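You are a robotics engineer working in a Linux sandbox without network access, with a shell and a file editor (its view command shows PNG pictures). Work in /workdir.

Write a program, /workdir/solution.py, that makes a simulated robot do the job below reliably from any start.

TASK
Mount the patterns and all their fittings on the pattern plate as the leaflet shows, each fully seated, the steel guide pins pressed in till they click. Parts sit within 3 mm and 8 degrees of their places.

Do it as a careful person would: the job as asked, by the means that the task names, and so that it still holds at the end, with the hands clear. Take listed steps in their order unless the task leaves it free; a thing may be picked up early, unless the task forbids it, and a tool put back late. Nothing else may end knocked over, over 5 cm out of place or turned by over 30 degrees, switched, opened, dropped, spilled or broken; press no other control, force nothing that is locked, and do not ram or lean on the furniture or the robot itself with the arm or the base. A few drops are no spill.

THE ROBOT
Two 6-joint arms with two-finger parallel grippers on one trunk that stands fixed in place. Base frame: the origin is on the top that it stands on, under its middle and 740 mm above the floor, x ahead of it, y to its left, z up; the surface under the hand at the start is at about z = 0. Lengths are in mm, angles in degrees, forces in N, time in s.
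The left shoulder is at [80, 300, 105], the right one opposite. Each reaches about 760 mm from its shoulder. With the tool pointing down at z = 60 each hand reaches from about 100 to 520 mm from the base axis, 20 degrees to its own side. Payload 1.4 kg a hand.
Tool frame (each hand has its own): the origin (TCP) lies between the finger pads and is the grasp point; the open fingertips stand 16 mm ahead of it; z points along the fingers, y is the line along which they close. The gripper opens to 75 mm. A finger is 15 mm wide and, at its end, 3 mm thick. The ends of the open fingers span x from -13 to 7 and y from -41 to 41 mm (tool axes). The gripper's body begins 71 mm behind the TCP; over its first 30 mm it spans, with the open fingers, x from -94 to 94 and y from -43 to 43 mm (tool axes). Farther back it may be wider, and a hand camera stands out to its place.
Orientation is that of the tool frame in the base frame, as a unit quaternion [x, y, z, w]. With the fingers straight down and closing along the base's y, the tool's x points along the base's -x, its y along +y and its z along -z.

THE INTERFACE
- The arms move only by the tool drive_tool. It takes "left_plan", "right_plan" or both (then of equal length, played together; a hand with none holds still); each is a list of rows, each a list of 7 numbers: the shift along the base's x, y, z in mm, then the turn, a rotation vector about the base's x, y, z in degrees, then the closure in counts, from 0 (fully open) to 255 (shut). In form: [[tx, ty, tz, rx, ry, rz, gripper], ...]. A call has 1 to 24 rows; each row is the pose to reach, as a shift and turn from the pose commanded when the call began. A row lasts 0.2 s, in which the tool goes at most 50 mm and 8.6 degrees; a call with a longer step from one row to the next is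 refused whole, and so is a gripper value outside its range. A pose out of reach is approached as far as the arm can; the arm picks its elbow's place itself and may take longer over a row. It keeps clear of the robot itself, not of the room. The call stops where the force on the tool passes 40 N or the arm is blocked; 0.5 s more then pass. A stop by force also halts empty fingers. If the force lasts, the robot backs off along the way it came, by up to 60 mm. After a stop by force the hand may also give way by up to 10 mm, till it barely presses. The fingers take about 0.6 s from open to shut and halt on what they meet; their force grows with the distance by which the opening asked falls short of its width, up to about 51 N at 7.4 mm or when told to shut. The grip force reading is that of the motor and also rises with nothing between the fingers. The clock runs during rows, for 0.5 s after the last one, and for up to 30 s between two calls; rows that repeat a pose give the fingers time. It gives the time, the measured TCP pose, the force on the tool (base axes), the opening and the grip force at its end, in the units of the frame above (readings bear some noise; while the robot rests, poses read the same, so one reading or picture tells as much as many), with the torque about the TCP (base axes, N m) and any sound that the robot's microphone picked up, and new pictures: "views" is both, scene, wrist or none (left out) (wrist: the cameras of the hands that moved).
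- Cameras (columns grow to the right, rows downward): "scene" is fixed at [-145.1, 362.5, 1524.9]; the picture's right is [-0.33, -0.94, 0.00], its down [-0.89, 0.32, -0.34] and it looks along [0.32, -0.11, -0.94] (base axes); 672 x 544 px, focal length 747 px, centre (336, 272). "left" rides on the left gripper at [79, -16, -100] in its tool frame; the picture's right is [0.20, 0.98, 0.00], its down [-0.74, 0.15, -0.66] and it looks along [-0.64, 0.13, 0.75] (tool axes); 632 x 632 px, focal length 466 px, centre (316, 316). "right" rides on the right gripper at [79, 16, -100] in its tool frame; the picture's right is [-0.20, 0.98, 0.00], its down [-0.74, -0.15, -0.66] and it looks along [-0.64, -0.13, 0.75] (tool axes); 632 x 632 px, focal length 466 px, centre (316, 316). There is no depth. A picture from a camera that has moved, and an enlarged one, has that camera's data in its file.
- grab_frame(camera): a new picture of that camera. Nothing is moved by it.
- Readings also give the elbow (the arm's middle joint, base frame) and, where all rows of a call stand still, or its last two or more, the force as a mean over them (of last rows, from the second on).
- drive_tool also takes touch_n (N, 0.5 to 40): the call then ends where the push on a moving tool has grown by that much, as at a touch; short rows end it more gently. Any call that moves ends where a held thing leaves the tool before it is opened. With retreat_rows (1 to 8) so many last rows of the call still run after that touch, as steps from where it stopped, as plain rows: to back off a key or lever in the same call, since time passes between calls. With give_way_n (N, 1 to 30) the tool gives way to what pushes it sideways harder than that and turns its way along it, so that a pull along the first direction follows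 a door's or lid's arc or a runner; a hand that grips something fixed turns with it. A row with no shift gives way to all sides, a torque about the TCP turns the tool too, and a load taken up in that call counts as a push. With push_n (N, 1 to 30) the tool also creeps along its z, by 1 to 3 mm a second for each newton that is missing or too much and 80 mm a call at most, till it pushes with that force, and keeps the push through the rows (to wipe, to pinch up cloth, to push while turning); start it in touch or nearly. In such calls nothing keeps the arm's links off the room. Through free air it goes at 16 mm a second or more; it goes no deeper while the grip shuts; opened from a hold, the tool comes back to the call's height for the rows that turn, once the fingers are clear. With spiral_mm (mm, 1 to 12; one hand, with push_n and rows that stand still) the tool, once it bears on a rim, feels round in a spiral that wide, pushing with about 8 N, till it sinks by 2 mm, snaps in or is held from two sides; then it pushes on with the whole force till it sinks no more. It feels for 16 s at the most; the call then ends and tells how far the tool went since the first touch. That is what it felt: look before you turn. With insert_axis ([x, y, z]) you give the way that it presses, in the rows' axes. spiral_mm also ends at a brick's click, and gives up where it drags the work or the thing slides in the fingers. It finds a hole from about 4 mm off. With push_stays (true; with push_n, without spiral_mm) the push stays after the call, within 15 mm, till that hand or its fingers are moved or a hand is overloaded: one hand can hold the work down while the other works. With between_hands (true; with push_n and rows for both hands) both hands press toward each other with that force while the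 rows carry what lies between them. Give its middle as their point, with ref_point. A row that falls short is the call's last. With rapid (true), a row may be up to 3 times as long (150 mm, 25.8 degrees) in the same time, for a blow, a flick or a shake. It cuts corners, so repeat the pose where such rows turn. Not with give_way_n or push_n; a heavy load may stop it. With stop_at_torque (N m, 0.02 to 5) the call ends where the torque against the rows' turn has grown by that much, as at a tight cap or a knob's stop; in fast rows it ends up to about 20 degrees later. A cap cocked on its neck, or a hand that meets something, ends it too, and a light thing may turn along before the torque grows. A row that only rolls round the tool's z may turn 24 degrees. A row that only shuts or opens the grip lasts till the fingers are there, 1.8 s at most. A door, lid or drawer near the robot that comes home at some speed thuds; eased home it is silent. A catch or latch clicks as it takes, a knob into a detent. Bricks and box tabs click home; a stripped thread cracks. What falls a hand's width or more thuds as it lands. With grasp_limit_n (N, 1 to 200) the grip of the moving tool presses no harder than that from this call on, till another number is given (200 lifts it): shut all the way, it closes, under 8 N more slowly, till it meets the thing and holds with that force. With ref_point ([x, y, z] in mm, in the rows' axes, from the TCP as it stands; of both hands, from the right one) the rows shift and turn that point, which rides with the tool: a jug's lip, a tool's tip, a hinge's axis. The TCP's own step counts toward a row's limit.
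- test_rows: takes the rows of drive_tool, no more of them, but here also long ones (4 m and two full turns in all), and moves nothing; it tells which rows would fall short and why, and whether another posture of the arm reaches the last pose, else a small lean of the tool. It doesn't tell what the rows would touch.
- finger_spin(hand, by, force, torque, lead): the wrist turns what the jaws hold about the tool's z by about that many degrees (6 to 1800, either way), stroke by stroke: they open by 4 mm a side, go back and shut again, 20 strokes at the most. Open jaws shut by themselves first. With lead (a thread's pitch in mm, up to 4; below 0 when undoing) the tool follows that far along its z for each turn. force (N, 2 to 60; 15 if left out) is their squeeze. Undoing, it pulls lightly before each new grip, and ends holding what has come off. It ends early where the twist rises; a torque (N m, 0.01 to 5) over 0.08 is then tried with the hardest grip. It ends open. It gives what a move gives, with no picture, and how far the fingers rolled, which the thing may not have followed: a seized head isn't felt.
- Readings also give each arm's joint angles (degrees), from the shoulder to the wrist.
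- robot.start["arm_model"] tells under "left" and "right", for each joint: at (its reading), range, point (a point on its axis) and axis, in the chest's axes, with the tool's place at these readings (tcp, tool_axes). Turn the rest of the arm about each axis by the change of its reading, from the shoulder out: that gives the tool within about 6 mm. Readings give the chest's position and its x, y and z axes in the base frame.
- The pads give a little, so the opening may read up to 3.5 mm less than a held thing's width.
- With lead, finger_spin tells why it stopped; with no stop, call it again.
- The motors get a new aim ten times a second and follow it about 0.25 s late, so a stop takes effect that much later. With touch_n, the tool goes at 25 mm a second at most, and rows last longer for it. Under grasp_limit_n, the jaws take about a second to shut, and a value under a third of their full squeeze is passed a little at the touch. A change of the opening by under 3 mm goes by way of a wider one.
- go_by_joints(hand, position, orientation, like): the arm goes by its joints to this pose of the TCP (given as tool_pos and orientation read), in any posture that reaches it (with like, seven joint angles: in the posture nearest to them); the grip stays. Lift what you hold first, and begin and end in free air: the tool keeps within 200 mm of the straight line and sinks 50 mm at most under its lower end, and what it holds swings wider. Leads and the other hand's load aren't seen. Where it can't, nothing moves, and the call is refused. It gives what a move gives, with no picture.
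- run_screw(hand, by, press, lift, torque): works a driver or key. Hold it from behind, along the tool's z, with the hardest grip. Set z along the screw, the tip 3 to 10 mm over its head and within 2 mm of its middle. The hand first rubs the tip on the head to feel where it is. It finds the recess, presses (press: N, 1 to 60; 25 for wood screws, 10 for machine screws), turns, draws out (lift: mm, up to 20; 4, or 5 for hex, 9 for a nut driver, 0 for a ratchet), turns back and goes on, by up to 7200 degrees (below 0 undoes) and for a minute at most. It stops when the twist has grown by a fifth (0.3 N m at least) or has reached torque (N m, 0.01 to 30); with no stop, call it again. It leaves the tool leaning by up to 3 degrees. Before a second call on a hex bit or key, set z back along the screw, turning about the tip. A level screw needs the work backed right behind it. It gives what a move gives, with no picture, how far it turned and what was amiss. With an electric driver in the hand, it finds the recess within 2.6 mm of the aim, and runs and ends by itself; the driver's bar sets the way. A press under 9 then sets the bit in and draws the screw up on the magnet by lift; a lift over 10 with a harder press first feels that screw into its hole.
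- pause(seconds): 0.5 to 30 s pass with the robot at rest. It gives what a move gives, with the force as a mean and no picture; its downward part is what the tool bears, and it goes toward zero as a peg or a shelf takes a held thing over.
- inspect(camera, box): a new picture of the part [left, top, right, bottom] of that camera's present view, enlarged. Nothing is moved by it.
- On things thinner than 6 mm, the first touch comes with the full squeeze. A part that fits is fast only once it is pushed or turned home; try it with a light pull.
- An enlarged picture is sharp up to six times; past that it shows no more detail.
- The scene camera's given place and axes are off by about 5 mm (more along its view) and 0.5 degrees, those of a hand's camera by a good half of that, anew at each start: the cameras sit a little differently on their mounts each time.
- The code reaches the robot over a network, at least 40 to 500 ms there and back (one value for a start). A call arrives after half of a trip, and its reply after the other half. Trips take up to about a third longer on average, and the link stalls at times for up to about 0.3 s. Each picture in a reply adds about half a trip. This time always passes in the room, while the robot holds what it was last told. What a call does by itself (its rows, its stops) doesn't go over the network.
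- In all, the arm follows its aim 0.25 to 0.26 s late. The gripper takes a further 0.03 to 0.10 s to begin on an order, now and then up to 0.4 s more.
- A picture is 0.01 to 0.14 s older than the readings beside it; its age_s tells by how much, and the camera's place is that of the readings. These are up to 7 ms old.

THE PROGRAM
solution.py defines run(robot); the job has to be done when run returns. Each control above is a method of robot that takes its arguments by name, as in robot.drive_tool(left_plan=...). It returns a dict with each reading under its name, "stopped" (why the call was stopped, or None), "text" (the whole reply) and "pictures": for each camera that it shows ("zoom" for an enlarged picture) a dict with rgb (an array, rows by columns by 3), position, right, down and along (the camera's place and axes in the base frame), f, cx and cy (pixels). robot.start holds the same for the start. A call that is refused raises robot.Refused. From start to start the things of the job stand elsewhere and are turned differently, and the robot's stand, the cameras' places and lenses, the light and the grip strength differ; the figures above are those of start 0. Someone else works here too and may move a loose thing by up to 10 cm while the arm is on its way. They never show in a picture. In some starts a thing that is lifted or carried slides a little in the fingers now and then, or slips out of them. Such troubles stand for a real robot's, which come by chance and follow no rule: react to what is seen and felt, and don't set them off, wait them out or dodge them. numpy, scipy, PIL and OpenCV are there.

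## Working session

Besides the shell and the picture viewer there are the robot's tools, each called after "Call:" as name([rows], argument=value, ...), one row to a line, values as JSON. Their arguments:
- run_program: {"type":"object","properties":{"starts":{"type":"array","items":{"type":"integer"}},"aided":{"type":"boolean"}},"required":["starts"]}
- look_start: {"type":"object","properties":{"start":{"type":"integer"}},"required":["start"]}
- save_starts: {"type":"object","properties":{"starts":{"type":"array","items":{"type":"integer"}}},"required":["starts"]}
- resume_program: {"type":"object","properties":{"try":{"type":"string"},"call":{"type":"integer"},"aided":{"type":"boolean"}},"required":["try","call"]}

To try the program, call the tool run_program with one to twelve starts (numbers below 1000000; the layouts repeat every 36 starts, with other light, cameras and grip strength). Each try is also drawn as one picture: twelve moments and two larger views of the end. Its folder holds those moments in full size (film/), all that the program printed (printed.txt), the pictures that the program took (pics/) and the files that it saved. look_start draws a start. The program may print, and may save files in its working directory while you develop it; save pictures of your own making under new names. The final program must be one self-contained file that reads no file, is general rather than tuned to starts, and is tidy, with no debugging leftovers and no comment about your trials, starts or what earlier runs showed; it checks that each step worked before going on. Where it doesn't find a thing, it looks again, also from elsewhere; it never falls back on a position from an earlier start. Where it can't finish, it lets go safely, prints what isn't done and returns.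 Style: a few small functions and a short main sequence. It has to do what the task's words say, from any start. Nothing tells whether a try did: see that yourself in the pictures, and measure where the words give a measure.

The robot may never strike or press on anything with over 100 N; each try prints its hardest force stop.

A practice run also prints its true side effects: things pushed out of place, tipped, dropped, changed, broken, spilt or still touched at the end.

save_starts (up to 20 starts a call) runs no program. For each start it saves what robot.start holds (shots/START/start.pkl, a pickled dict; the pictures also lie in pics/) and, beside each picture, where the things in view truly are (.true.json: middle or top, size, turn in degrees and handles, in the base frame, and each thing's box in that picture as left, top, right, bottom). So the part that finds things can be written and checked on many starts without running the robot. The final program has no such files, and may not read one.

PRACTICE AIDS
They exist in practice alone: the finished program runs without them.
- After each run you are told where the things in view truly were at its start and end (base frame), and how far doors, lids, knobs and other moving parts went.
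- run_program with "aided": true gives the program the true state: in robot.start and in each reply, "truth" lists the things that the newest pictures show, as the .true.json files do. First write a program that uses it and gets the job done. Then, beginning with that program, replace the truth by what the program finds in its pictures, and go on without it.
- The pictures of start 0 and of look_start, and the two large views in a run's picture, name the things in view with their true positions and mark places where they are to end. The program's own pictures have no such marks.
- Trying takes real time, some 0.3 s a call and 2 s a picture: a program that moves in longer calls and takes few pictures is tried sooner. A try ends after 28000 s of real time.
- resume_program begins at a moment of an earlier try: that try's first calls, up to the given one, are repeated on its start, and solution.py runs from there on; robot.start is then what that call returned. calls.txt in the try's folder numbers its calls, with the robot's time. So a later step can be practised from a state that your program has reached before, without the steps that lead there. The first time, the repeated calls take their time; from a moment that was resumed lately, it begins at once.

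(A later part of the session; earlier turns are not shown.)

```bash
cd /workdir; cat src/e_room.py src/f_survey.py src/g_find.py
```

```text
# --------------------------------------------------------------- obstacles

MAP_CORNER, MAP_SIZE = np.array([-400, -1000]), (2000, 1400)
MAST = [column(0, 0, 55, 0, 50), column(0, 0, 42, 50, 130)] + [column(-20 * k, 0, 32, 100 + 54 * k, 170 + 60 * k) for k in range(11)]
FEET = [column(60, y, 48, 0, 150) for y in (300, -300)]


def surface(solid, step):
    """Points on the sides of a solid that is given as two rectangles."""
    rings = []
    for share in np.linspace(0, 1, 2 + int(norm(solid[0] - solid[1], axis=1).min() / step)):
        ring = (solid[0] + share * (solid[1] - solid[0]))[[0, 1, 3, 2]]
        rings += [ring, between(ring, *along(ring, step))]
    return np.vstack(rings)


def gripper_probes(opening):
    """Points on the fingertips, and on the rest of the gripper."""
    solids = gripper_solids(opening)
    underside = np.insert(grid((-90, 0, 15), (-40, 40, 16)), 2, -59, 1)
    return np.vstack([surface(s, 5) for s in solids[[0, 2]]]), np.vstack([surface(s, 14) for s in solids[[1, 3, 4]]] + [underside])


class Room:
    """The heights of all that stands on the table."""

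    def __init__(self, solids):
        self.solids, self.maps = sorted(solids, key=lambda s: s[:, Z].max()), {}

    def heights(self, margin, rise):
        if (margin, rise) not in self.maps:
            self.maps[margin, rise] = heights = np.full(MAP_SIZE, min(rise, 8), np.int16)
            for solid in self.solids:
                corners = np.round((solid[hull(solid[:, :2]), :2] - MAP_CORNER) * 4).astype(np.int32)
                top = int(np.ceil(solid[:, Z].max() + rise))
                cv2.fillConvexPoly(heights, corners, top, shift=2)
                cv2.polylines(heights, [corners], True, top, int(2 * margin), shift=2)
        return self.maps[margin, rise]

    def headroom(self, points, margin, rise):
        """By how much each set of points could sink and still keep a margin to the sides and a rise above all."""
        cells = (np.nan_to_num(points[..., :2]) - MAP_CORNER + 0.5).astype(int).clip(0, (MAP_SIZE[1] - 1, MAP_SIZE[0] - 1))
        return (points[..., Z] - self.heights(margin, rise)[cells[..., Y], cells[..., X]]).min(-1)

    def clear(self, points, margin, rise=None):
        return self.headroom(points, margin, margin if rise is None else rise) >= 0

    def admits(self, arm, q, opening, margin, load=None, rise=None):
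        """For each set of joints, whether the arm and its load (points in the tool frame) keep the margin."""
        good = ~np.isnan(q).any(-1)
        tips, rest = gripper_probes(opening)
        for points, extra, above_all in ((tips, 0, rise), (load, 0, rise), (rest, 2, None)):
            if points is not None and good.any():
                good[good] = self.clear(apply(arm.tool(q[good]), points), margin + extra, above_all)
        if good.any():
            good[good] = self.clear(np.concatenate(arm.solids(q[good])[1:], -2), margin + 2)
        return good


def routes(arm, start, goal):
    """Joint paths from start to goal, the low ones first and then ever higher and wider ones."""
    def raised(q, share):
        return q + share * (TUCKED - q) * (0, 1, 1, 1, 0.5, 0)

    yield [goal]
    ends = arm.tool(np.array([start, goal]))
    for rise in (0, 20, 45, 80):
        yield [*arm.joints(lifted(ends, ends[:, Z, 3].max() + rise - ends[:, Z, 3])), goal]
    for share in (0.1, 0.2, 0.35, 0.6, 1):
        yield [raised((start + goal) / 2, share), goal]
        yield [raised(start, share), raised(goal, share), goal]
    for _ in range(40):
        yield [raised(q, RANDOM.uniform(0.1, 1)) + RANDOM.normal(0, (8, 8, 8, 8, 20, 20)) for q in (start, goal)] + [goal]


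def find_route(arm, room, goal, load=None):
    """The corners of a path that keeps well clear of everything once it has left its ends."""
    for margin, leeway in ((16, 5), (8, 5), (3, 5), (8, 30), (8, 70)):
        for route in routes(arm, arm.q, goal):
            corners = np.vstack([arm.q, route])
            if not ((corners[1:-1] > arm.low) & (corners[1:-1] < arm.high)).all():
                continue
            lengths = np.r_[0, np.cumsum(abs(np.diff(corners, axis=0)) @ (9, 8, 6, 4, 3, 1.5) + 1)]
            path = blend(corners, np.interp(np.arange(0, lengths[-1], 18), lengths, np.arange(len(corners))))
            place = arm.tool(path)[:, :3, 3]
            gone, left = norm(place - place[0], axis=1), norm(place - place[-1], axis=1)
            checked = ((gone > leeway) | (place[:, Z] < place[0, Z] - 5)) & (left > 5)
            near = np.minimum(gone, left) < 30
            if room.admits(arm, path[checked & ~near], arm.opening, margin, load).all() \
                    and room.admits(arm, path[checked & near], arm.opening, 2, load).all():
                return corners[1:]
    raise Failure("no free way for the arm")


# ---------------------------------------------------- calibration and survey

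ARM_DOUBT = np.array([8, 8, 4, 1, 1, 2, 0.01, 3, 3, 3, 3, 3, 2.5, 2.5, 4, 0.4, 0.4, 0.4])
UNSEEN = [slab(box(290, 0, 900, 1900), 100)]
FOLDED = np.array([0, -30, 75, 75, 0, 0])


@dataclass
class Sighting:
    arm: Arm
    q: np.ndarray
    local: np.ndarray  # the plate's pose in the camera's frame
    weight: np.ndarray


def adjust(arms, plate, sightings):
    """Find the arms' errors and the plate's place that explain all sightings best."""
    q, weights = np.array([s.q for s in sightings]), np.array([s.weight for s in sightings])
    measured, doubt = inv([s.local for s in sightings]), np.r_[ARM_DOUBT, ARM_DOUBT, 30, 30, 10]

    def misfit(x):
        cameras = np.zeros((len(q), 4, 4))
        for k, arm in enumerate(arms):
            own = [s.arm is arm for s in sightings]
            cameras[own] = arm.camera(q[own], x[18 * k:18 * k + 18])
        errors = untwist(measured @ inv(cameras) @ plate.pose @ flat(*x[36:38], 0, x[38]))
        return np.r_[(weights @ errors[..., None]).ravel(), x / doubt]

    start = np.r_[arms[0].errors, arms[1].errors, 0, 0, 0]
    x = least_squares(misfit, start, x_scale=doubt, loss="soft_l1", f_scale=2.5, max_nfev=12).x
    arms[0].errors, arms[1].errors = x[:18], x[18:36]
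    plate.pose = plate.pose @ flat(*x[36:38], 0, x[38])


class Bench:
    """The robot and all that is known of what stands before it."""

    def __init__(self, robot):
        self.robot = robot
        self.arms = [Arm(robot, "left"), Arm(robot, "right")]
        self.plate, self.things, self.mounted, self.sightings, self.unseen = None, [], [], [], UNSEEN
        self.last_seen, first = {}, self.overview(robot.start)
        self.table, self.leaflet = find_table(first), find_leaflet(first)

    def overview(self, reply=None):
        picture = (reply or self.robot.grab_frame(camera="scene"))["pictures"]["scene"]
        return View(picture, camera_pose(picture))

    def walls(self):
        """Walls and other furniture may begin a little beyond the table's far edge and ends."""
        (_, right), (back, left) = self.table
        return [slab(box(x, y, length, width), 2000) for x, y, length, width in
                ((back + 190, 0, 400, 3000), (300, max(left + 100, 430) + 500, 2000, 1000), (300, min(right - 100, -430) - 500, 2000, 1000))]

    def missing(self):
        return WANTED - Counter(thing.kind for thing in self.things)

    def loose(self):
        return [thing for thing in self.things if thing.kind in WANTED and thing not in self.mounted]

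    def forget(self, thing, point):
        """Strike a thing from the list; it is to be sought round the point."""
        self.things.remove(thing)
        self.last_seen[thing.kind] = point * (1, 1, 0)

    def level(self, point):
        """The height of what lies under a point; None where no part can be."""
        low, high = self.table
        if (point[:2] < low - 40).any() or (point[:2] > high + 40).any() or min(norm(point[:2] - a.foot[:2, 3]) for a in self.arms) < 50:
            return None
        boards = [thing for thing in self.things if thing.kind in ("plate", "rack")]
        return PLATE_TOP * any((abs(apply(inv(t.pose), [point])[0]) < t.shape.corners.max(0))[:2].all() for t in boards)

    def other(self, arm):
        return self.arms[arm is self.arms[0]]

    def room(self, arm=None, without=None):
        """All that an arm must keep clear of, the other arm at its rest included."""
        standing = [solid for thing in self.things if thing is not without for solid in thing.solids]
        idle = self.other(arm).solids(self.other(arm).rest) if arm else []
        return Room(MAST + FEET + self.walls() + self.leaflet.solids + self.unseen + standing + idle)

    def travel(self, arm, goal, room=None):
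        """Bring an arm to a joint setting, with the other one out of its way."""
        if goal is not arm.rest:
            self.park(self.other(arm))
        load = arm.held and apply(arm.hold, arm.held.shape.probes)
        arm.follow(find_route(arm, room or self.room(arm, arm.held), goal, load))

    def park(self, arm):
        if abs(arm.rest - arm.q).max() > 8:
            self.travel(arm, arm.rest)

    def choose_rest(self, arm, swings):
        """Let the arm rest folded up, swung outward by the first of these angles for which there is room."""
        options = FOLDED + np.outer(swings, (arm.side, 0, 0, 0, 0, 0))
        arm.rest = options[np.append(Room(self.walls()).admits(arm, options[:-1], WIDE_OPEN, 25), True).argmax()]

    def look(self, arm):
        idle = self.other(arm)
        return arm.look(MAST + FEET + idle.solids(idle.q))


def viewpoints(arm, room, targets, near, far, count=8000):
    """Joint settings in free air from which the hand's camera looks at one of the targets."""
    distance, heading, dip, roll, aside = RANDOM.uniform((near, 0, 35, 0, -12), (far, 360, 88, 360, 12), (count, 5)).T
    sight = pose(RANDOM.choice(targets, count), rot(Z, heading) @ rot(Y, 90 + dip) @ rot(Z, roll))
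    cameras = sight @ pose(np.outer(distance, (0, 0, -1)), rot(Y, aside) @ rot(X, -16))
    q = arm.joints(cameras @ inv(arm.mount @ twist(arm.errors[12:])))
    q = q[(abs(q[:, 0]) < 120) & (q[:, 1] > -40) & (abs(q[:, 4]) < 70) & (q[:, 2] < 140) & (q[:, 3] > -20)]
    return q[room.admits(arm, q, WIDE_OPEN, 25)]


def sees(arm, q, points, border_px=20):
    """For each joint setting and point, the distance at which the open hand's camera sees it; else infinity."""
    blank = arm.blank_view(arm.q)
    mask = cv2.erode(blank.open, np.ones((2 * border_px, 2 * border_px)), borderValue=0)
    cameras = arm.camera(q)
    local = apply(inv(cameras), points)
    distance = norm(local, axis=-1)
    steep = cameras[:, None, Z, 3] - points[:, Z] > 0.42 * distance
    return np.where((read(mask, blank.pixels(local)) > 0) & (local[..., Z] > 60) & steep, distance, np.inf)


def tour(start, stops):
    """The stops in an order that keeps the moves short."""
    stops = list(stops)
    while stops:
        start = stops.pop(int(np.argmin([norm((stop - start) * (2, 1, 1, 1, 1, 1)) for stop in stops])))
        yield start


def sight_plate(view, plate, swing):
    """Fit the plate in a view whose camera may be turned by up to swing degrees from where it is thought."""
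    turns = grid(*[(-swing, swing, swing / 8)] * 2, (-swing, swing, swing / 3))
    poses = view.camera @ twist(np.c_[0 * turns, turns]) @ inv(view.camera) @ plate.pose
    rough = Thing("plate", poses[recess_match(view, poses).argmax()])
    found = fit(view, [rough], (20, 20, 20, 4, 4, 4), 16, rough.pose)
    if found.share < 0.6 or found.count < 150:
        return None
    local = inv(view.camera) @ found.move @ rough.pose
    unsteady = untwist(inv(local) @ twist(np.diag([0.25] * 3 + [0.05] * 3)) @ local)
    return Sighting(view.arm, view.q, local, np.linalg.cholesky(inv(4 * found.spread + unsteady.T @ unsteady)).T)


def views_from(bench, arm, room, stops):
    """A view from each of the stops that the arm can get to."""
    for q in stops:
        try:
            bench.travel(arm, q, room)
        except Failure:
            continue
        yield bench.look(arm)


def calibrate(bench, arm, count=10):
    """Look at the plate from many postures, and learn from that where the arm truly is."""
    room, done, views = bench.room(arm), [], []
    edge = apply(bench.plate.pose, RECESS_EDGE[::10])
    stops = viewpoints(arm, room, edge, 200, 520, 24000)
    distance = sees(arm, stops, edge, 40)
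    worth = (350 / np.maximum(distance, 350)).mean(1)
    stops = stops[np.argsort(-worth)[:len(stops) // 3]]
    chosen = [stops[0]]
    while len(chosen) < count:
        chosen.append(stops[norm((stops[:, None] - chosen) * (1.5, 1.5, 1, 1, 0.7, 0.5), axis=2).min(1).argmax()])
    for view in views_from(bench, arm, room, tour(chosen[0], chosen)):
        views.append(view)
        seen = sight_plate(view, bench.plate, 11 if len(done) < 4 else 5)
        if seen:
            done.append(seen)
            adjust(bench.arms, bench.plate, bench.sightings + done)
    bench.sightings += done
    for view in views:
        view.camera = arm.camera(view.q)
    return views


def sweep(bench, arm, places, times, limit=12):
    """Views that show each of the places several times, from different sides."""
    room = bench.room(arm)
    stops = viewpoints(arm, room, places, 260, 520, 12000)
    eyes = arm.camera(stops)[:, :3, 3]
    worth = np.clip((700 - sees(arm, stops, places, 12)) / 250, 0, 1)
    wanted, chosen = np.full(len(places), float(times)), []
    while len(chosen) < limit:
        gain = np.minimum(worth, wanted) @ wanted ** 2
        best = gain.argmax()
        if gain[best] < 0.015 * len(places):
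            break
        chosen.append(stops[best])
        wanted = np.maximum(wanted - worth[best], 0)
        worth *= np.clip(norm(eyes - eyes[best], axis=1) / 120, 0, 1)[:, None] ** 0.3
    return views_from(bench, arm, room, tour(arm.q, chosen))


def territory(bench, arm):
    """Places on the table that this arm is to search."""
    low, high = bench.table
    places = np.insert(grid((low[X] + 20, high[X] - 60, 30), (low[Y] + 40, high[Y] - 40, 30)), 2, 20, 1)
    own, other = (norm(places[:, :2] - a.foot[:2, 3], axis=1) for a in (arm, bench.other(arm)))
    return places[(own > 70) & (own < 740) & (own < other + 60)]


# ------------------------------------------------------- finding the parts

BEARINGS = RING[::2, :2]
RESTING = (12, 12, 2, 1.5, 1.5, 12)  # how far a guess at a resting thing may be off


def patches(view):
    """The outline of each patch that stands out from the table, with the colours that a part there may have."""
    r, g, b = np.moveaxis(np.log(view.rgb + 8), -1, 0)
    red, gold = r - g, g - b
    table = ((view.open > 0) & (abs(red + gold - 0.5) < 0.3) & (abs(red - gold) < 0.2))[::4, ::4]
    red0, gold0, light0 = (np.median(np.append(a[::4, ::4][table], usual)) for a, usual in ((red, 0.22), (gold, 0.22), (r, 5)))
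    grey = (red + gold < (red0 + gold0) / 2) & (red + gold > -0.5) & (red > -0.3)
    masks = [(red - red0 > 0.25, ["red"]), ((gold - gold0 > 0.25) & (abs(red - red0) < 0.3), ["yellow"]),
             ((red < -0.3) & (gold > 0), ["green"]), ((red + gold < -0.5) & (gold < 0), ["blue"]),
             (grey, ["black", "steel"]), (grey & (r < light0 - 0.5), ["black"])]
    inner = cv2.erode(view.open, np.ones((5, 5)), borderValue=0)
    for mask, colours in masks:
        mask = cv2.morphologyEx(mask.astype(np.uint8) & view.open, cv2.MORPH_OPEN, np.ones((3, 3)))
        for contour in cv2.findContours(mask, cv2.RETR_EXTERNAL, cv2.CHAIN_APPROX_NONE)[0]:
            outline = contour[:, 0].astype(float)
            if len(outline) > 12 and read(inner, outline).mean() > 0.85:
                yield outline, colours


def match_outline(view, outline, points, stance, level, turns):
    """The resting pose in which the points cover the outline best, and by how many mm they miss it."""
    reach = (outline @ BEARINGS.T).max(0) + 0.5
    anchor = apply(stance, points).mean(0)
    uv = np.tile(outline.mean(0), (len(turns), 1))
    for _ in range(3):
        places = view.ground(uv, level + anchor[Z])
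        poses = pose(places, rot(Z, turns)) @ pose(-anchor) @ stance
        miss = reach - (view.project(apply(poses, points)) @ BEARINGS.T).max(1)
        uv += 2 * miss @ BEARINGS / len(BEARINGS)
    miss = np.sqrt((miss ** 2).mean(1)) * view.local(places)[:, Z] / view.focal
    return poses[miss.argmin()], miss.min()


def guesses(bench, view, outline, kinds):
    """Things that would look like the outline, the likeliest first."""
    found = []
    for kind in kinds:
        shape = SHAPES[kind]
        for lying, stance in enumerate(shape.stances):
            turns = np.arange(0, 360 if lying else shape.symmetry or 1, 6)
            cap = shape.corners[shape.corners[:, Z] > 2 * shape.centre[Z] - 1]
            for points in [shape.corners] + [cap] * (shape.colour == "steel" and not lying):
                for level in (0, PLATE_TOP):
                    sunk = shape.peg * (level > 0 and not lying)
                    T, miss = match_outline(view, outline, points, stance, level - sunk, turns)
                    thing = Thing(kind, T, level if sunk else -10)
                    if miss < (9 if lying and shape.colour == "steel" else 5) and bench.level(thing.middle) == level:
                        found.append((miss, thing))
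    return [thing for _, thing in sorted(found, key=lambda entry: entry[0])[:3]]


def showing(view, thing, others):
    """How much of a thing a view shows."""
    if view.local(thing.middle)[Z] < 60:
        return 0
    uv = view.project(thing.corners)
    return read(view.open, uv).mean() > 0.4 and (read(unhidden(view, thing, others), uv) == 2).mean()


def confirm(thing, views, others=(), reach=10):
    """Slide and turn a resting thing to where the nearest views show it, and score how well they agree."""
    nearest = sorted(views, key=lambda view: norm(view.local(thing.middle)))
    fits = [fit(view, [thing], RESTING, reach, others=others) for view in islice((v for v in nearest if showing(v, thing, others) > 0.7), 4)]
    thing.score = sum(found.share for found in fits) / (len(fits) + 0.25)
    fits = [found for found in fits if found.share > 0.5]
    if fits:
        axes, free = pose(thing.middle), [X, Y, 5]
        weights = np.array([inv(found.spread + np.eye(6))[free][:, free] for found in fits])
        moves = np.array([untwist(inv(axes) @ found.move @ axes)[free] for found in fits])
        x, y, turn = np.linalg.solve(weights.sum(0), np.einsum("nij,nj->i", weights, moves))
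        thing.pose = axes @ flat(x, y, 0, turn) @ inv(axes) @ thing.pose
    return thing


def overlap(a, b):
    """Whether the centre of one thing lies within the other."""
    return any(outside(t.corners[hull(t.corners[:, :2])], other.middle[None])[0] < 2 for t, other in ((a, b), (b, a)))


def identify(bench, views):
    """Add the parts that the views show and that are not yet known."""
    found, parts = [], [t for t in bench.things if t.kind not in ("plate", "rack")]
    for view in views:
        known = parts + [t for t in found if t.score > 0.7]
        taken = view.paint(np.zeros_like(view.open), bench.leaflet.solids + [s for t in known for s in t.solids], 1, 4)
        for outline, colours in patches(view):
            if read(taken, outline).mean() < 0.6:
                options = guesses(bench, view, outline, [kind for kind in WANTED if SHAPES[kind].colour in colours])
                found += [confirm(thing, views, known) for thing in options]
    for thing in sorted(found, key=lambda t: -t.score):
        if thing.score > (0.45 if thing.kind in bench.missing() else 0.65) and not any(overlap(thing, t) for t in parts):
            parts.append(thing)
            bench.things.append(thing)
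            if len(views) < 20: print("    new", thing.kind, thing.middle, round(thing.score, 2), round(thing.pose[Z, Z], 1))  #DBG


def observe(bench, view, wanted=None):
    """Bring the loose parts up to date with a close view."""
    for thing in bench.loose():
        if thing is not view.arm.held and norm(view.local(thing.middle)) < 350 and showing(view, thing, bench.things) > 0.7:
            seen = confirm(replace(thing), [view], [t for t in bench.things if t is not thing], 16)
            if seen.score > 0.4:
                thing.pose = seen.pose
            elif thing is wanted or sum(t.kind == thing.kind for t in bench.things) > WANTED[thing.kind]:
                print("    gone", thing.kind, thing.middle, round(seen.score, 2))  #DBG
                bench.forget(thing, thing.middle)
    identify(bench, [view])


def search(bench, kind, near=None):
    """Look for a part that is missing: round the place where it was, or else all over the table."""
    bench.unseen = UNSEEN
    arms = sorted(bench.arms, key=lambda arm: near is not None and norm(near - arm.foot[:3, 3]))
    for radius, arm in product((np.inf,) if near is None else (130, 260), arms):
        places = territory(bench, arm)
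        places = places if near is None else places[norm(places - near, axis=1) < radius]
        if len(places) and kind in bench.missing():
            identify(bench, list(sweep(bench, arm, places, 2)))
    bench.unseen = []


def locate_plate(bench):
    """Find the plate with the fixed camera, swinging the arms aside where they hide it."""
    plates = [find_plate(bench.overview(bench.robot.start))]
    for swings in ((70, 35, 0), (0,), (105, 50), (35, 0)):
        for arm in bench.arms:
            bench.choose_rest(arm, swings)
            bench.park(arm)
        plates.append(find_plate(bench.overview()))
        if max(plate.score for plate in plates) > 0.22:
            break
    for arm in bench.arms:
        bench.choose_rest(arm, (70, 35, 0))
    return max(plates, key=lambda plate: plate.score)


def survey(bench):
    """Learn where the arms truly are, and where everything stands."""
    for arm in bench.arms:
        arm.follow(arm.q + (TUCKED - arm.q) * (0, 0.5, 0.5, 0.5, 0, 0))
    bench.plate = plate = locate_plate(bench)
    leaflet, views = inv(plate.pose) @ bench.leaflet.pose, []
    for arm in bench.arms:
        views += calibrate(bench, arm)
        bench.leaflet.pose = plate.pose @ leaflet
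        views += sweep(bench, arm, territory(bench, arm), 2)
    for view in views:
        view.camera = view.arm.camera(view.q)
    bench.mounted = [plate] + [Thing("bush", plate.pose @ flat(x, y, PLATE_TOP), PLATE_TOP) for x, y in BUSHES]
    bench.things = bench.mounted + find_rack(bench, views)
    identify(bench, views[::-1])
    bench.unseen = []
    for kind in bench.missing():
        search(bench, kind)


def find_rack(bench, views):
    """The rack, as the brightest patch of wood in a map put together from the views."""
    places = np.stack(np.broadcast_arrays(np.arange(-150, 900, 4)[:, None], np.arange(-950, 950, 4), RACK_TOP), -1)
    total, count = np.zeros((2, *places.shape[:2]))
    for view in views:
        r, g, b = np.moveaxis(np.log(view.rgb + 8), -1, 0)
        wood = (view.open > 0) & (r - b > 0.2) & (r - g < 0.4) & (g - b < 0.7)
        if wood.any():
            uv, local = view.project(places), view.local(places)
            weight = read(wood.astype(np.uint8), uv) * (local[..., Z] > 60) / norm(local, axis=2) ** 2
            total += weight * (read(g, uv) - np.percentile(g[wood], 35) > 0.25)
            count += weight
    bright = cv2.morphologyEx((total > 0.6 * count + 1e-7).astype(np.uint8), cv2.MORPH_OPEN, np.ones((7, 7)))
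    options = []
    for contour in cv2.findContours(bright, cv2.RETR_EXTERNAL, cv2.CHAIN_APPROX_NONE)[0]:
        (x, y), size, turn = cv2.minAreaRect(places[contour[:, 0, 1], contour[:, 0, 0], :2].astype(np.float32))
        options.append((norm(np.sort(size) - (122, 253)), flat(x, y, 0, turn + 90 * (size[0] < size[1]))))
    return [Thing("rack", T, score=miss) for miss, T in sorted(options, key=lambda option: option[0])[:1] if miss < 80]
```

```bash
cd /workdir; cat src/h_plan.py src/i_handle.py src/j_main.py
```

```text
# ---------------------------------------------------------------- planning

PAD = np.array([-2, 0, 10])  # the middle of the fingertips' pads
ALL_ROUND = range(0, 360, 15)
SPARE = 14  # by how much the fingers open beyond what they take
HOVER = 45

# Where a part may be taken, the best first: x of the place, width, heights of the fingertips, headings of the hand,
# shifts along the heading.
GRIPS = {
    "sprue base": [(0, 46, (6, 9, 12), ALL_ROUND, (0,))],
    "runner bar": [(6, 18, (6, 9), (180,), (0, -14, 14, -40, 40)), (6, 18, (6, 9), (0,), (0, -14, 14, -40, 40)),
                   (53.5, 34, (6, 9, 12), ALL_ROUND, (0,))],
    "gate block": [(0, 18, (6, 8, 10), (90, 270), (0, -2, 2, -4, 4)), (0, 26, (4, 7, 9), (0, 180), (0, -3, 3))],
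    "flange pattern": [(0, 38, (20, 22), ALL_ROUND, (0,)), (0, 52, (6,), (0, 180), (0,))],
    "wheel pattern": [(0, 56, (8, 12, 15), ALL_ROUND, (0,))],
    "bearing pattern": [(0, 30, (26, 33), (0, 180), (0,)), (0, 48, (22, 24), (90, 270), (0,))],
    "lever pattern": [(-22.5, 34, (19.5, 21), ALL_ROUND, (0,))],
    "core print": [(0, 22, (13, 16, 19), ALL_ROUND, (0, -4, 4))],
    "sprue pin": [(0, 24, (38, 50, 27, 63), ALL_ROUND, (0, -4, 4))],
    "riser pin": [(0, 28, (28, 37, 20), ALL_ROUND, (0, -4, 4))],
    "guide pin": [(0, 16, (27, 36, 20), ALL_ROUND, (0, -4, 4))],
}


@dataclass
class Grasps:
    tools: np.ndarray  # the tool's poses in the part's frame
    holds: np.ndarray  # the same once the fingers, if they came askew, have squared the part
    askew: np.ndarray
    widths: np.ndarray
    openings: np.ndarray
    drawbacks: np.ndarray
    family: np.ndarray  # the same for grasps that the part's symmetry makes alike


@cache
def grasps(kind):
    shape, rows = SHAPES[kind], []
    tilts = [*range(-30, 41, 10), 45, 50] + [-90, -60, -50, -45, -40, 55, 60, 75, 90] * bool(shape.peg)
    for k, (x, width, heights, headings, shifts) in enumerate(GRIPS[kind]):
        for variant, (height, shift, tilt) in enumerate(product(heights, shifts, tilts)):
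            drawback = 2 * k + 0.4 * heights.index(height) + 0.25 * shifts.index(shift) + (shift / 25) ** 2
            for heading, askew in product(headings, (0, -18, 18, -32, 32) if tilt >= 30 and headings is not ALL_ROUND else (0,)):
                rows.append((x, height, shift, heading, askew, tilt, width, drawback + abs(askew) / 2,
                             (k * 1000 + variant) * 360 + heading % (shape.symmetry or 1)))
    x, height, shift, heading, askew, tilt, width, drawback, family = np.array(rows).T
    height = height + abs(rot(Y, tilt)[:, Z]) @ (7, 0, 6)
    pads = np.c_[x, 0 * x, height] + rot(Z, heading)[:, :, X] * shift[:, None]
    tools, holds = (pose(pads, pointing(heading + turn, tilt)) @ pose(-PAD) for turn in (askew, 0))
    opening = np.minimum(width + SPARE + 30 * (askew != 0), WIDE_OPEN)
    itself, free = Room([solid + (0, 0, 200) for solid in shape.solids]), np.ones(len(rows), bool)
    for poses, gaps in ((holds, width + 8), (tools, opening)):
        for w in set(gaps):
            free[gaps == w] &= itself.clear(apply(lifted(poses[gaps == w], 200), np.vstack(gripper_probes(w))), 1)
    return Grasps(*(a[free] for a in (tools, holds, askew != 0, width, opening, drawback)), np.unique(family[free], return_inverse=True)[1])


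def above(T, height, straight=15):
    """A tool pose over T: straight up at first, and then drawn back a little if the hand leans."""
    return pose(T[..., :3, Z] * (1, 1, 0) * -0.6 * max(height - straight, 0) + (0, 0, height)) @ T


def hover_height(thing):
    return max(HOVER, thing.corners[:, Z].max() - thing.pose[Z, 3] - 10)


def effort(arm, room, thing, T, which=True):
    """How awkward each of the chosen grasps is with the thing at T; infinite where it can't be done."""
    options = grasps(thing.kind)
    cost, tools = np.full(len(options.tools), np.inf), T @ options.tools
    which = which & (abs(tools[:, Z, Y]) < 0.2) & (tools[:, Z, Z] < -0.5)
    tools, openings, askew = tools[which], options.openings[which], options.askew[which]
    way = arm.joints(np.array([above(tools, height) for height in (0, 15, hover_height(replace(thing, pose=T)))]), 4)
    q = way[0] + 0 * way.sum(0)
    swept = apply(tools[askew] @ inv(options.holds[which][askew]), thing.shape.probes)
    q[np.flatnonzero(askew)[~room.clear(swept * (1, 1, 0) + (0, 0, 9), 6)]] = np.nan
    tight = np.full(len(q), np.inf)
    for opening in set(openings):
        free = (openings == opening) & ~np.isnan(q[:, 0])
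        for margin, drawback in ((2, 3), (4, 1.5), (7, 0.5), (12, 0)):
            free[free] = room.admits(arm, q[free], opening, margin, rise=1)
            tight[free] = drawback
    lean = np.degrees(np.arccos(-tools[:, Z, Z].clip(-1, 1)))
    limits = np.minimum(way - arm.low, arm.high - way).min(0)
    cost[which] = np.nan_to_num(tight + (lean / (18 if thing.kind == "guide pin" else 30)) ** 2 + ((1 - limits / (20, 20, 45, 15, 25, 18)).clip(0) ** 2).sum(1) * 4
                                + (q[:, 4] / 50) ** 2, nan=np.inf, posinf=np.inf)
    return cost


@dataclass
class Move:
    cost: float
    arm: Arm
    grasp: int
    target: np.ndarray  # where the thing goes
    final: bool = False


def best_move(arm, thing, taking, target, placing):
    """The cheapest pair of like grasps for taking a thing and for setting it down at the target."""
    options = grasps(thing.kind)
    placing, cheapest = np.where(options.askew, np.inf, placing), np.full(len(placing), np.inf)
    np.minimum.at(cheapest, options.family, placing)
    total = taking + options.drawbacks + cheapest[options.family]
    take = total.argmin()
    place = np.where(options.family == options.family[take], placing, np.inf).argmin()
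    return Move(total[take], arm, take, target @ options.holds[place] @ inv(options.holds[take]))


def kin(kind, cost, most=12):
    """The grasps that are like one of the cheapest."""
    options = grasps(kind)
    ranked = options.family[np.argsort(cost + options.drawbacks)[:np.isfinite(cost).sum()]]
    return np.isin(options.family, list(dict.fromkeys(ranked))[:most])


def waypoints(bench, thing, goal, takers, placers, count=40):
    """Poses on free parts of the table in which a thing may be set down to be taken anew."""
    room, stances = bench.room(without=thing), thing.shape.stances[:1 + (thing.pose[Z, Z] < 0.5)]
    spots = np.insert(RANDOM.uniform((150, bench.table[0, Y] + 90), (560, bench.table[1, Y] - 90), (3000, 2)), 2, 0, 1)
    poses = pose(spots, rot(Z, RANDOM.uniform(0, 360, len(spots)))) @ np.array(stances)[RANDOM.integers(len(stances), size=len(spots))]
    poses = poses[room.clear(apply(poses, thing.shape.probes) * (1, 1, 0) + (0, 0, 9), 30)]
    strain = sum(np.min([abs(norm(poses[:, :2, 3] - arm.foot[:2, 3], axis=1) - 340).clip(60) for arm in arms or bench.arms], 0)
                 for arms in (takers, placers))
    detour = sum(norm(poses[:, :2, 3] - T[:2, 3], axis=1) for T in (thing.pose, goal))
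    return poses[np.argsort(strain + detour / 8 + RANDOM.uniform(0, 100, len(poses)))[:count]]


def plan(bench, thing, goal):
    """The next move that brings a thing to its goal, or to where it can be taken anew."""
    rooms = {arm: bench.room(arm, thing) for arm in bench.arms}
    taking, placing = ({arm: effort(arm, rooms[arm], thing, T) for arm in rooms} for T in (thing.pose, lifted(goal, 2)))
    best = min((replace(best_move(arm, thing, taking[arm], goal, placing[arm]), final=True) for arm in rooms), key=lambda m: m.cost)
    if best.cost > 12:
        useful = {arm: kin(thing.kind, taking[arm]) | kin(thing.kind, placing[arm]) for arm in rooms}
        able = [[arm for arm in rooms if costs[arm].min() < 10] for costs in (taking, placing)]
        for T in waypoints(bench, thing, goal, *able):
            there = {arm: effort(arm, rooms[arm], thing, T, useful[arm]) for arm in rooms}
            first = min((best_move(arm, thing, taking[arm], T, there[arm]) for arm in rooms), key=lambda m: m.cost)
            onward = min(best_move(arm, thing, there[arm], goal, placing[arm]).cost for arm in rooms)
            first.cost += 6 + min(onward, 30 + norm(T[:2, 3] - goal[:2, 3]) / 20)
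            best = min(best, first, key=lambda m: m.cost)
    return best


# ---------------------------------------------------------------- handling

SLIDES = twist([(x, 0, z, 0, turn, 0) for x, z, turn in product((0, -7, 7), (0, 7, -6), (0, -14, 14))])
FEELERS = [(0, 0), (1.2, 0), (-1.2, 0), (0, 0), (2.5, 0), (-2.5, 0), (0, 1.2), (0, -1.2), (3.8, 0), (-3.8, 0)]  # along and across the hand


def hover(bench, arm, poses):
    """Go to the first of some poses that the arm can reach with room to spare."""
    room, load = bench.room(arm, arm.held), arm.held and apply(arm.hold, arm.held.shape.probes)
    q = arm.joints(np.array(poses), 1)
    worth = 1 * ~np.isnan(q[:, 0]) + room.admits(arm, q, arm.opening, 3, load) + room.admits(arm, q, arm.opening, 10, load)
    if not worth.any():
        raise Failure("it is out of reach")
    bench.travel(arm, q[worth.argmax()], room)


def approach(bench, thing, move):
    """Bring the open hand over a thing, and measure where the tool has to go to take it."""
    arm, planned, low = move.arm, thing.pose, hover_height(thing)
    grasp = grasps(thing.kind).tools[move.grasp]
    arm.opening = WIDE_OPEN
    for heights in ((low + 50, low + 25, low), (low,)):
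        hover(bench, arm, [above(thing.pose @ grasp, height) for height in heights])
        view = bench.look(arm)
        observe(bench, view, thing)
        if thing not in bench.things or norm(thing.corners - apply(planned, thing.shape.corners), axis=1).max() > 14:
            raise Failure("it is not where it was")
    found = best_fit(view, thing, along_sight(view, thing, (0, 4, 8, -4)), (5, 5, 5, 0.5, 0.5, 4), 12, others=bench.things)
    print("    take", untwist(inv(pose(thing.middle)) @ found.move @ pose(thing.middle)), round(found.share, 2), gap(planned, thing.pose))  #DBG
    if found.share < 0.4:
        bench.forget(thing, thing.middle)
        raise Failure("it can't be made out")
    return found.move @ thing.pose @ grasp


def take(bench, thing, move):
    arm, options, low = move.arm, grasps(thing.kind), hover_height(thing)
    T = approach(bench, thing, move)
    arm.opening = options.openings[move.grasp]
    arm.glide(above(T, low - 25))
    arm.settle(above(T, low - 25), 3)
    arm.glide(above(T, 10))
    arm.settle(T, 1.3)
    arm.taken = arm.hold = inv(arm.tool()) @ T @ inv(options.holds[move.grasp])
    arm.grip(0)
    print("    grip", arm.width, options.widths[move.grasp], gap(T, arm.tool()), arm.reply[arm.name + "_wrist_force"])  #DBG
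    if abs(arm.width - options.widths[move.grasp] + 1) > 3.5:
        let_go(arm, options.openings[move.grasp], low)
        raise Failure("the fingers missed it")
    arm.held, arm.proof, thing.floor = thing, 0, -10
    arm.glide(above(T, 15), above(T, low))
    sight_held(bench, bench.look(arm))


def let_go(arm, opening, height):
    T, arm.held = arm.tool(), None
    arm.grip(min(opening, WIDE_OPEN))
    arm.glide(above(T, 15), above(T, height))


def sight_held(bench, view):
    """Measure how the thing lies in the hand; it may have slid since it was taken."""
    arm, thing = view.arm, view.arm.held
    axes, thing.pose = arm.tool() @ pose(PAD), arm.tool() @ arm.taken
    found = best_fit(view, thing, along_sight(view, thing, (0, 3, -3)), (2, 1.5, 2, 1.5, 4, 2), 12, axes, bench.things)
    print("    held", untwist(inv(axes) @ found.move @ axes), found.count, found.misses)  #DBG
    if found.misses > 5 + found.count / 6:
        slid = best_fit(view, thing, axes @ SLIDES @ inv(axes), (4, 2, 4, 2, 8, 4), 16, axes, bench.things)
        print("   slid?", bench.robot.n, untwist(inv(axes) @ slid.move @ axes), found.count, found.misses, slid.count, slid.misses)  #DBG
        if slid.share > max(found.share + 0.15, 0.7) and slid.count > found.count + 6:
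            found, arm.taken, arm.proof = slid, inv(arm.tool()) @ slid.move @ thing.pose, 0
    if found.share > 0.55 and found.count > 0.7 * arm.proof:
        arm.hold, arm.proof = inv(arm.tool()) @ found.move @ thing.pose, max(found.count, arm.proof)
    thing.pose = arm.tool() @ arm.hold
    return found.misses < 15 + 2 * found.count


def sight_assembly(bench, view, point):
    """The move from where the plate and its parts are thought to be to where this view has them, if it does."""
    axes = pose(point)
    found = fit(view, bench.mounted, (8, 8, 5, 1, 1, 1.5), 20, axes, bench.things)
    print("    plate", untwist(inv(axes) @ found.move @ axes), round(found.share, 2), found.count, np.sqrt(np.diag(found.spread)))  #DBG
    return found.move if found.share > 0.4 else None


def sight_mounted(bench, view, shift, thing, sigma, reach):
    """Fit a thing on the plate in a view that has the plate moved by shift; its move is told without that shift."""
    others = [replace(t, pose=shift @ t.pose) if t in bench.mounted else t for t in bench.things if t is not thing]
    seen = replace(thing, pose=shift @ thing.pose, floor=thing.floor + (shift @ thing.pose - thing.pose)[Z, 3])
    found = fit(view, [seen], sigma, reach, others=others)
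    return replace(found, move=inv(shift) @ found.move @ shift)


def line_up(bench, arm, target, holder):
    """Look, and work out the tool pose at which the held thing is at its target."""
    view = bench.look(arm)
    if not sight_held(bench, view):
        raise Failure("it can't be made out in the hand")
    shift = sight_assembly(bench, view, target[:3, 3])
    if shift is None:
        raise Failure("the plate can't be made out")
    if holder is not bench.plate:
        found = sight_mounted(bench, view, shift, holder, (0.7, 0.7, 0.3, 0.2, 0.2, 0.5), 5)
        print("    holder", gap(holder.pose, found.move @ holder.pose), round(found.share, 2), found.count)  #DBG
        target = found.move @ target if found.share > 0.5 else target
    return shift @ target @ inv(arm.hold)


def entry_height(bench, thing, target):
    """How high over its target a thing must be to stand clear of its neighbours."""
    if thing.shape.peg:
        return thing.shape.peg
    return -Room([solid for t in bench.mounted for solid in t.solids]).headroom(apply(target, thing.shape.probes), 3, 0)


def press_home(arm, T, point):
    """Push a guide pin ever harder, and tell whether it clicked."""
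    for force in (6, 9, 12, 15, 18, 22, 26):
        arm.creep(arm.pressing(T, point, force), 4, 4, 4)
        clicked = any(sound in str(arm.reply.get("heard")) for sound in ("snap", "click"))
        print("   press", force, gap(T, arm.tool()), arm.reply[arm.name + "_wrist_force"], arm.reply.get("heard"))  #DBG
        if clicked or (force > 10 and gap(T, arm.tool())[Z] > 5):
            break
    arm.creep(arm.pressing(T, point, 2), 6, 4, 4)
    return clicked


def insert(bench, move, holder):
    """Lower the held thing into its seat, feeling round for it if it meets the rim."""
    arm, thing, target = move.arm, move.arm.held, move.target
    depth, entry = thing.shape.peg or PLATE_TOP - RECESS_FLOOR, entry_height(bench, thing, target)
    thing.floor = target[Z, 3] + depth + 1.5
    hover(bench, arm, [above(target @ inv(arm.hold), entry + extra, entry + 6) for extra in (30, 45, 65, 18)])
    T = line_up(bench, arm, target, holder)
    arm.glide(lifted(T, entry + 6))
    for ahead, aside in FEELERS:
        arm.settle(lifted(T, entry + 6), 4)
        T = line_up(bench, arm, target, holder)
        T = pose(rot(Z, yaw_of(T)) @ (ahead, aside, 0)) @ T
        arm.settle(lifted(T, entry + 2.5), 0.8, 2)
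        e0 = gap(T, arm.tool())  #DBG
        arm.creep(lifted(T, depth - 4), 12 + (entry - depth) / 3, 8 + int((entry - depth) / 3), 8)
        e1 = gap(T, arm.tool())  #DBG
        arm.creep(arm.pressing(T, target[:3, 3], 2), 4, 4, 6)
        print("   peck", bench.robot.n, round(entry), (ahead, aside), e0[:3], e1[:3], gap(T, arm.tool()), arm.reply[arm.name + "_wrist_force"])  #DBG
        proud = gap(T, arm.tool())[Z]
        if (proud < 8.5 and press_home(arm, T, target[:3, 3])) if thing.kind == "guide pin" else proud < 3.2:
            return
        arm.creep(lifted(T, entry + 3), 6, 2, 6)
    raise Failure("it does not go into its seat")


def close_views(bench, arm, thing, count=3):
    """Views of a thing from places that show it well."""
    room = bench.room(arm)
    stops = viewpoints(arm, room, [thing.middle], 170, 300, 3000)
    stops = stops[np.argsort(norm(stops - arm.q, axis=1))[:40]]
    worth = [showing(arm.blank_view(q), thing, bench.things) for q in stops]
    yield from views_from(bench, arm, room, stops[np.argsort(worth)[::-1][:count]])


def seated(bench, thing, views):
    """Whether a thing is in its seat: so if one of the views shows it there, or if none can tell."""
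    doubts = 0
    for view in views:
        shift = sight_assembly(bench, view, thing.middle)
        if shift is not None:
            found = sight_mounted(bench, view, shift, thing, (3, 3, 3, 2, 2, 2), 16)
            off = apply(found.move, thing.corners) - thing.corners
            print("   check", bench.robot.n, thing.kind, untwist(inv(pose(thing.middle)) @ found.move @ pose(thing.middle)), off[:, Z].max().round(1), found.count, found.misses)  #DBG
            if found.count > 7 and found.share > 0.5 and off[:, Z].max() < 2.5 and norm(off.mean(0)[:2]) < 3.5:
                return True
            doubts += found.count + found.misses > 7
    return not doubts


def mount(bench, move, holder):
    arm, thing = move.arm, move.arm.held
    insert(bench, move, holder)
    arm.creep(arm.pressing(arm.tool(), move.target[:3, 3], 1), 2, 0, 4)
    thing.pose = move.target
    let_go(arm, grasps(thing.kind).widths[move.grasp] + SPARE, hover_height(thing))
    arm.grip(WIDE_OPEN)
    if not seated(bench, thing, chain([bench.look(arm)], close_views(bench, arm, thing))):
        bench.forget(thing, thing.middle)
        raise Failure("it does not sit in its seat")
    bench.mounted.append(thing)


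def set_down(bench, arm, target):
    """Stand the held thing on the table."""
    thing = arm.held
    thing.floor = -10
    hover(bench, arm, [above(target @ inv(arm.hold), height) for height in (HOVER, 60, 80, 30)])
    sight_held(bench, bench.look(arm))
    T = target @ inv(arm.hold)
    arm.glide(above(T, 12))
    arm.settle(above(T, 12), 3)
    for height in (0, -4, -8, -12):
        arm.creep(lifted(T, height), 8)
        print("      down", height, gap(T, arm.tool()), arm.reply[arm.name + "_wrist_force"])  #DBG
        if gap(T, arm.tool())[Z] > height + 2.5:
            break
    arm.creep(lifted(arm.tool(), -1), 2, 0, 4)
    thing.pose = target
    let_go(arm, arm.width + SPARE, hover_height(thing))


# -------------------------------------------------------------------- task

PIN_HOLDERS = [("core print", ("flange pattern", "wheel pattern", "lever pattern")), ("sprue pin", ("sprue base",)),
               ("riser pin", ("runner bar",)), ("guide pin", ("bush",))]


def seats(bench):
    """The leaflet's steps in their order: a kind of part, what takes it, and its pose there."""
    for kind, x, y, turn in RECESSES:
        yield kind, bench.plate, bench.plate.pose @ flat(x, y, RECESS_FLOOR, turn)
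    for kind, holders in PIN_HOLDERS:
        for holder in [thing for thing in bench.mounted if thing.kind in holders]:
            x, z, _ = holder.shape.hole
            yield kind, holder, holder.pose @ flat(x, 0, z - SHAPES[kind].peg)


def filled(bench, kind, goal):
    return any(thing.kind == kind and norm(gap(thing.pose, goal)[:3]) < 10 for thing in bench.mounted)


def put_aside(bench, arm):
    """Set the held thing down on a free part of the table, upright if the hand can."""
    thing, room = arm.held, bench.room(arm, arm.held)
    targets = waypoints(bench, thing, arm.tool(), [arm], [arm], 400)
    turned = pose(R=rot(Z, RANDOM.uniform(-60, 60, len(targets))) @ (arm.tool() @ arm.hold)[:3, :3])
    turned[:, :3, 3] = targets[:, :3, 3] * (1, 1, 0) - apply(turned, thing.shape.corners).min(1) * (0, 0, 1)
    targets = np.vstack([targets, turned])
    low, high = (arm.joints(above(targets @ inv(arm.hold), height), 6) for height in (6, HOVER))
    free = room.admits(arm, low + 0 * high, arm.width + SPARE, 8, rise=0)
    if not free.any():
        raise Failure("there is no place to set it down")
    set_down(bench, arm, targets[free.argmax()])


def free_hands(bench):
    """Get both hands empty and clear of everything."""
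    for arm in bench.arms:
        if arm.held and arm.width < 6:
            bench.forget(arm.held, arm.tool()[:3, 3])
            arm.held = None
        if not arm.held and arm.opening < arm.width + 6:
            arm.grip(min(arm.width + SPARE, WIDE_OPEN))
        if arm.held or arm.tool()[Z, 3] < 100:
            arm.withdraw()
        if arm.held:
            put_aside(bench, arm)


def choose(bench, kind, goal):
    """The nearest loose part of this kind that a hand can take, and its next move."""
    while bench.last_seen:
        search(bench, *bench.last_seen.popitem())
    if not any(thing.kind == kind for thing in bench.loose()):
        search(bench, kind)
    things = sorted((thing for thing in bench.loose() if thing.kind == kind), key=lambda t: norm(t.middle - goal[:3, 3]))
    for thing in things:
        move = plan(bench, thing, goal)
        if move.cost < np.inf:
            return thing, move
    for thing in things:
        bench.forget(thing, thing.middle)
    raise Failure("no hand can take it" if things else "it is nowhere to be seen")


def fit_part(bench, kind, holder, goal):
    """Bring a part of this kind to its seat, by way of the table if need be."""
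    troubles = Counter()
    for _ in range(16):
        try:
            free_hands(bench)
            thing, move = choose(bench, kind, goal)
            G = grasps(kind); print(f"  {kind} {thing.middle.round()} up {thing.pose[Z, Z]:.1f} {move.arm.name} c{move.cost:.1f} w{G.widths[move.grasp]} tilt {np.degrees(np.arcsin(-(move.target @ G.holds[move.grasp])[Z, X])):.0f} pad {apply(G.holds[move.grasp], [PAD])[0].round()} final {move.final} {move.target[:2, 3].round()} call {bench.robot.n}")  #DBG
            take(bench, thing, move)
            if move.final:
                return mount(bench, move, holder)
            set_down(bench, move.arm, move.target)
        except Failure as failure:
            print("FAILURE", bench.robot.n, kind, failure)  #DBG
            troubles[str(failure)] += 1
            if max(troubles.values()) > 4:
                break
    print(f"A {kind} could not be mounted: {'; '.join(troubles) or 'it stayed out of reach'}.")


def inspect_work(bench):
    """Look at all mounted parts once more; those that have left their seats count as missing."""
    parts = [thing for thing in bench.mounted if thing.kind in WANTED]
    for arm in bench.arms:
        own = [t for t in parts if norm(t.middle - arm.foot[:3, 3]) < norm(t.middle - bench.other(arm).foot[:3, 3])]
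        views = list(sweep(bench, arm, np.array([t.middle for t in own]), 2, 4)) if own else []
        for thing in own:
            clear = [view for view in views if showing(view, thing, bench.things) > 0.3]
            if not seated(bench, thing, chain(clear, close_views(bench, arm, thing))):
                print("UNSEATED", bench.robot.n, thing.kind, thing.middle)  #DBG
                bench.mounted.remove(thing)
                bench.forget(thing, thing.middle)


def finish(bench):
    """Leave both hands empty and clear of the work."""
    for _ in range(4):
        try:
            free_hands(bench)
            for arm in bench.arms:
                bench.park(arm)
            return
        except Failure as failure:
            print(f"The hands are not yet clear: {failure}.")


def run(robot):
    bench = Bench(robot)
    survey(bench)
    for _ in range(2):
        for kind, holder, goal in seats(bench):
            if not filled(bench, kind, goal):
                fit_part(bench, kind, holder, goal)
        finish(bench)
        inspect_work(bench)
        lacking = WANTED - Counter(thing.kind for thing in bench.mounted)
        if not lacking:
            break
    finish(bench)
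    print("Not mounted: " + ", ".join(lacking.elements()) if lacking else "All parts are mounted.")
```

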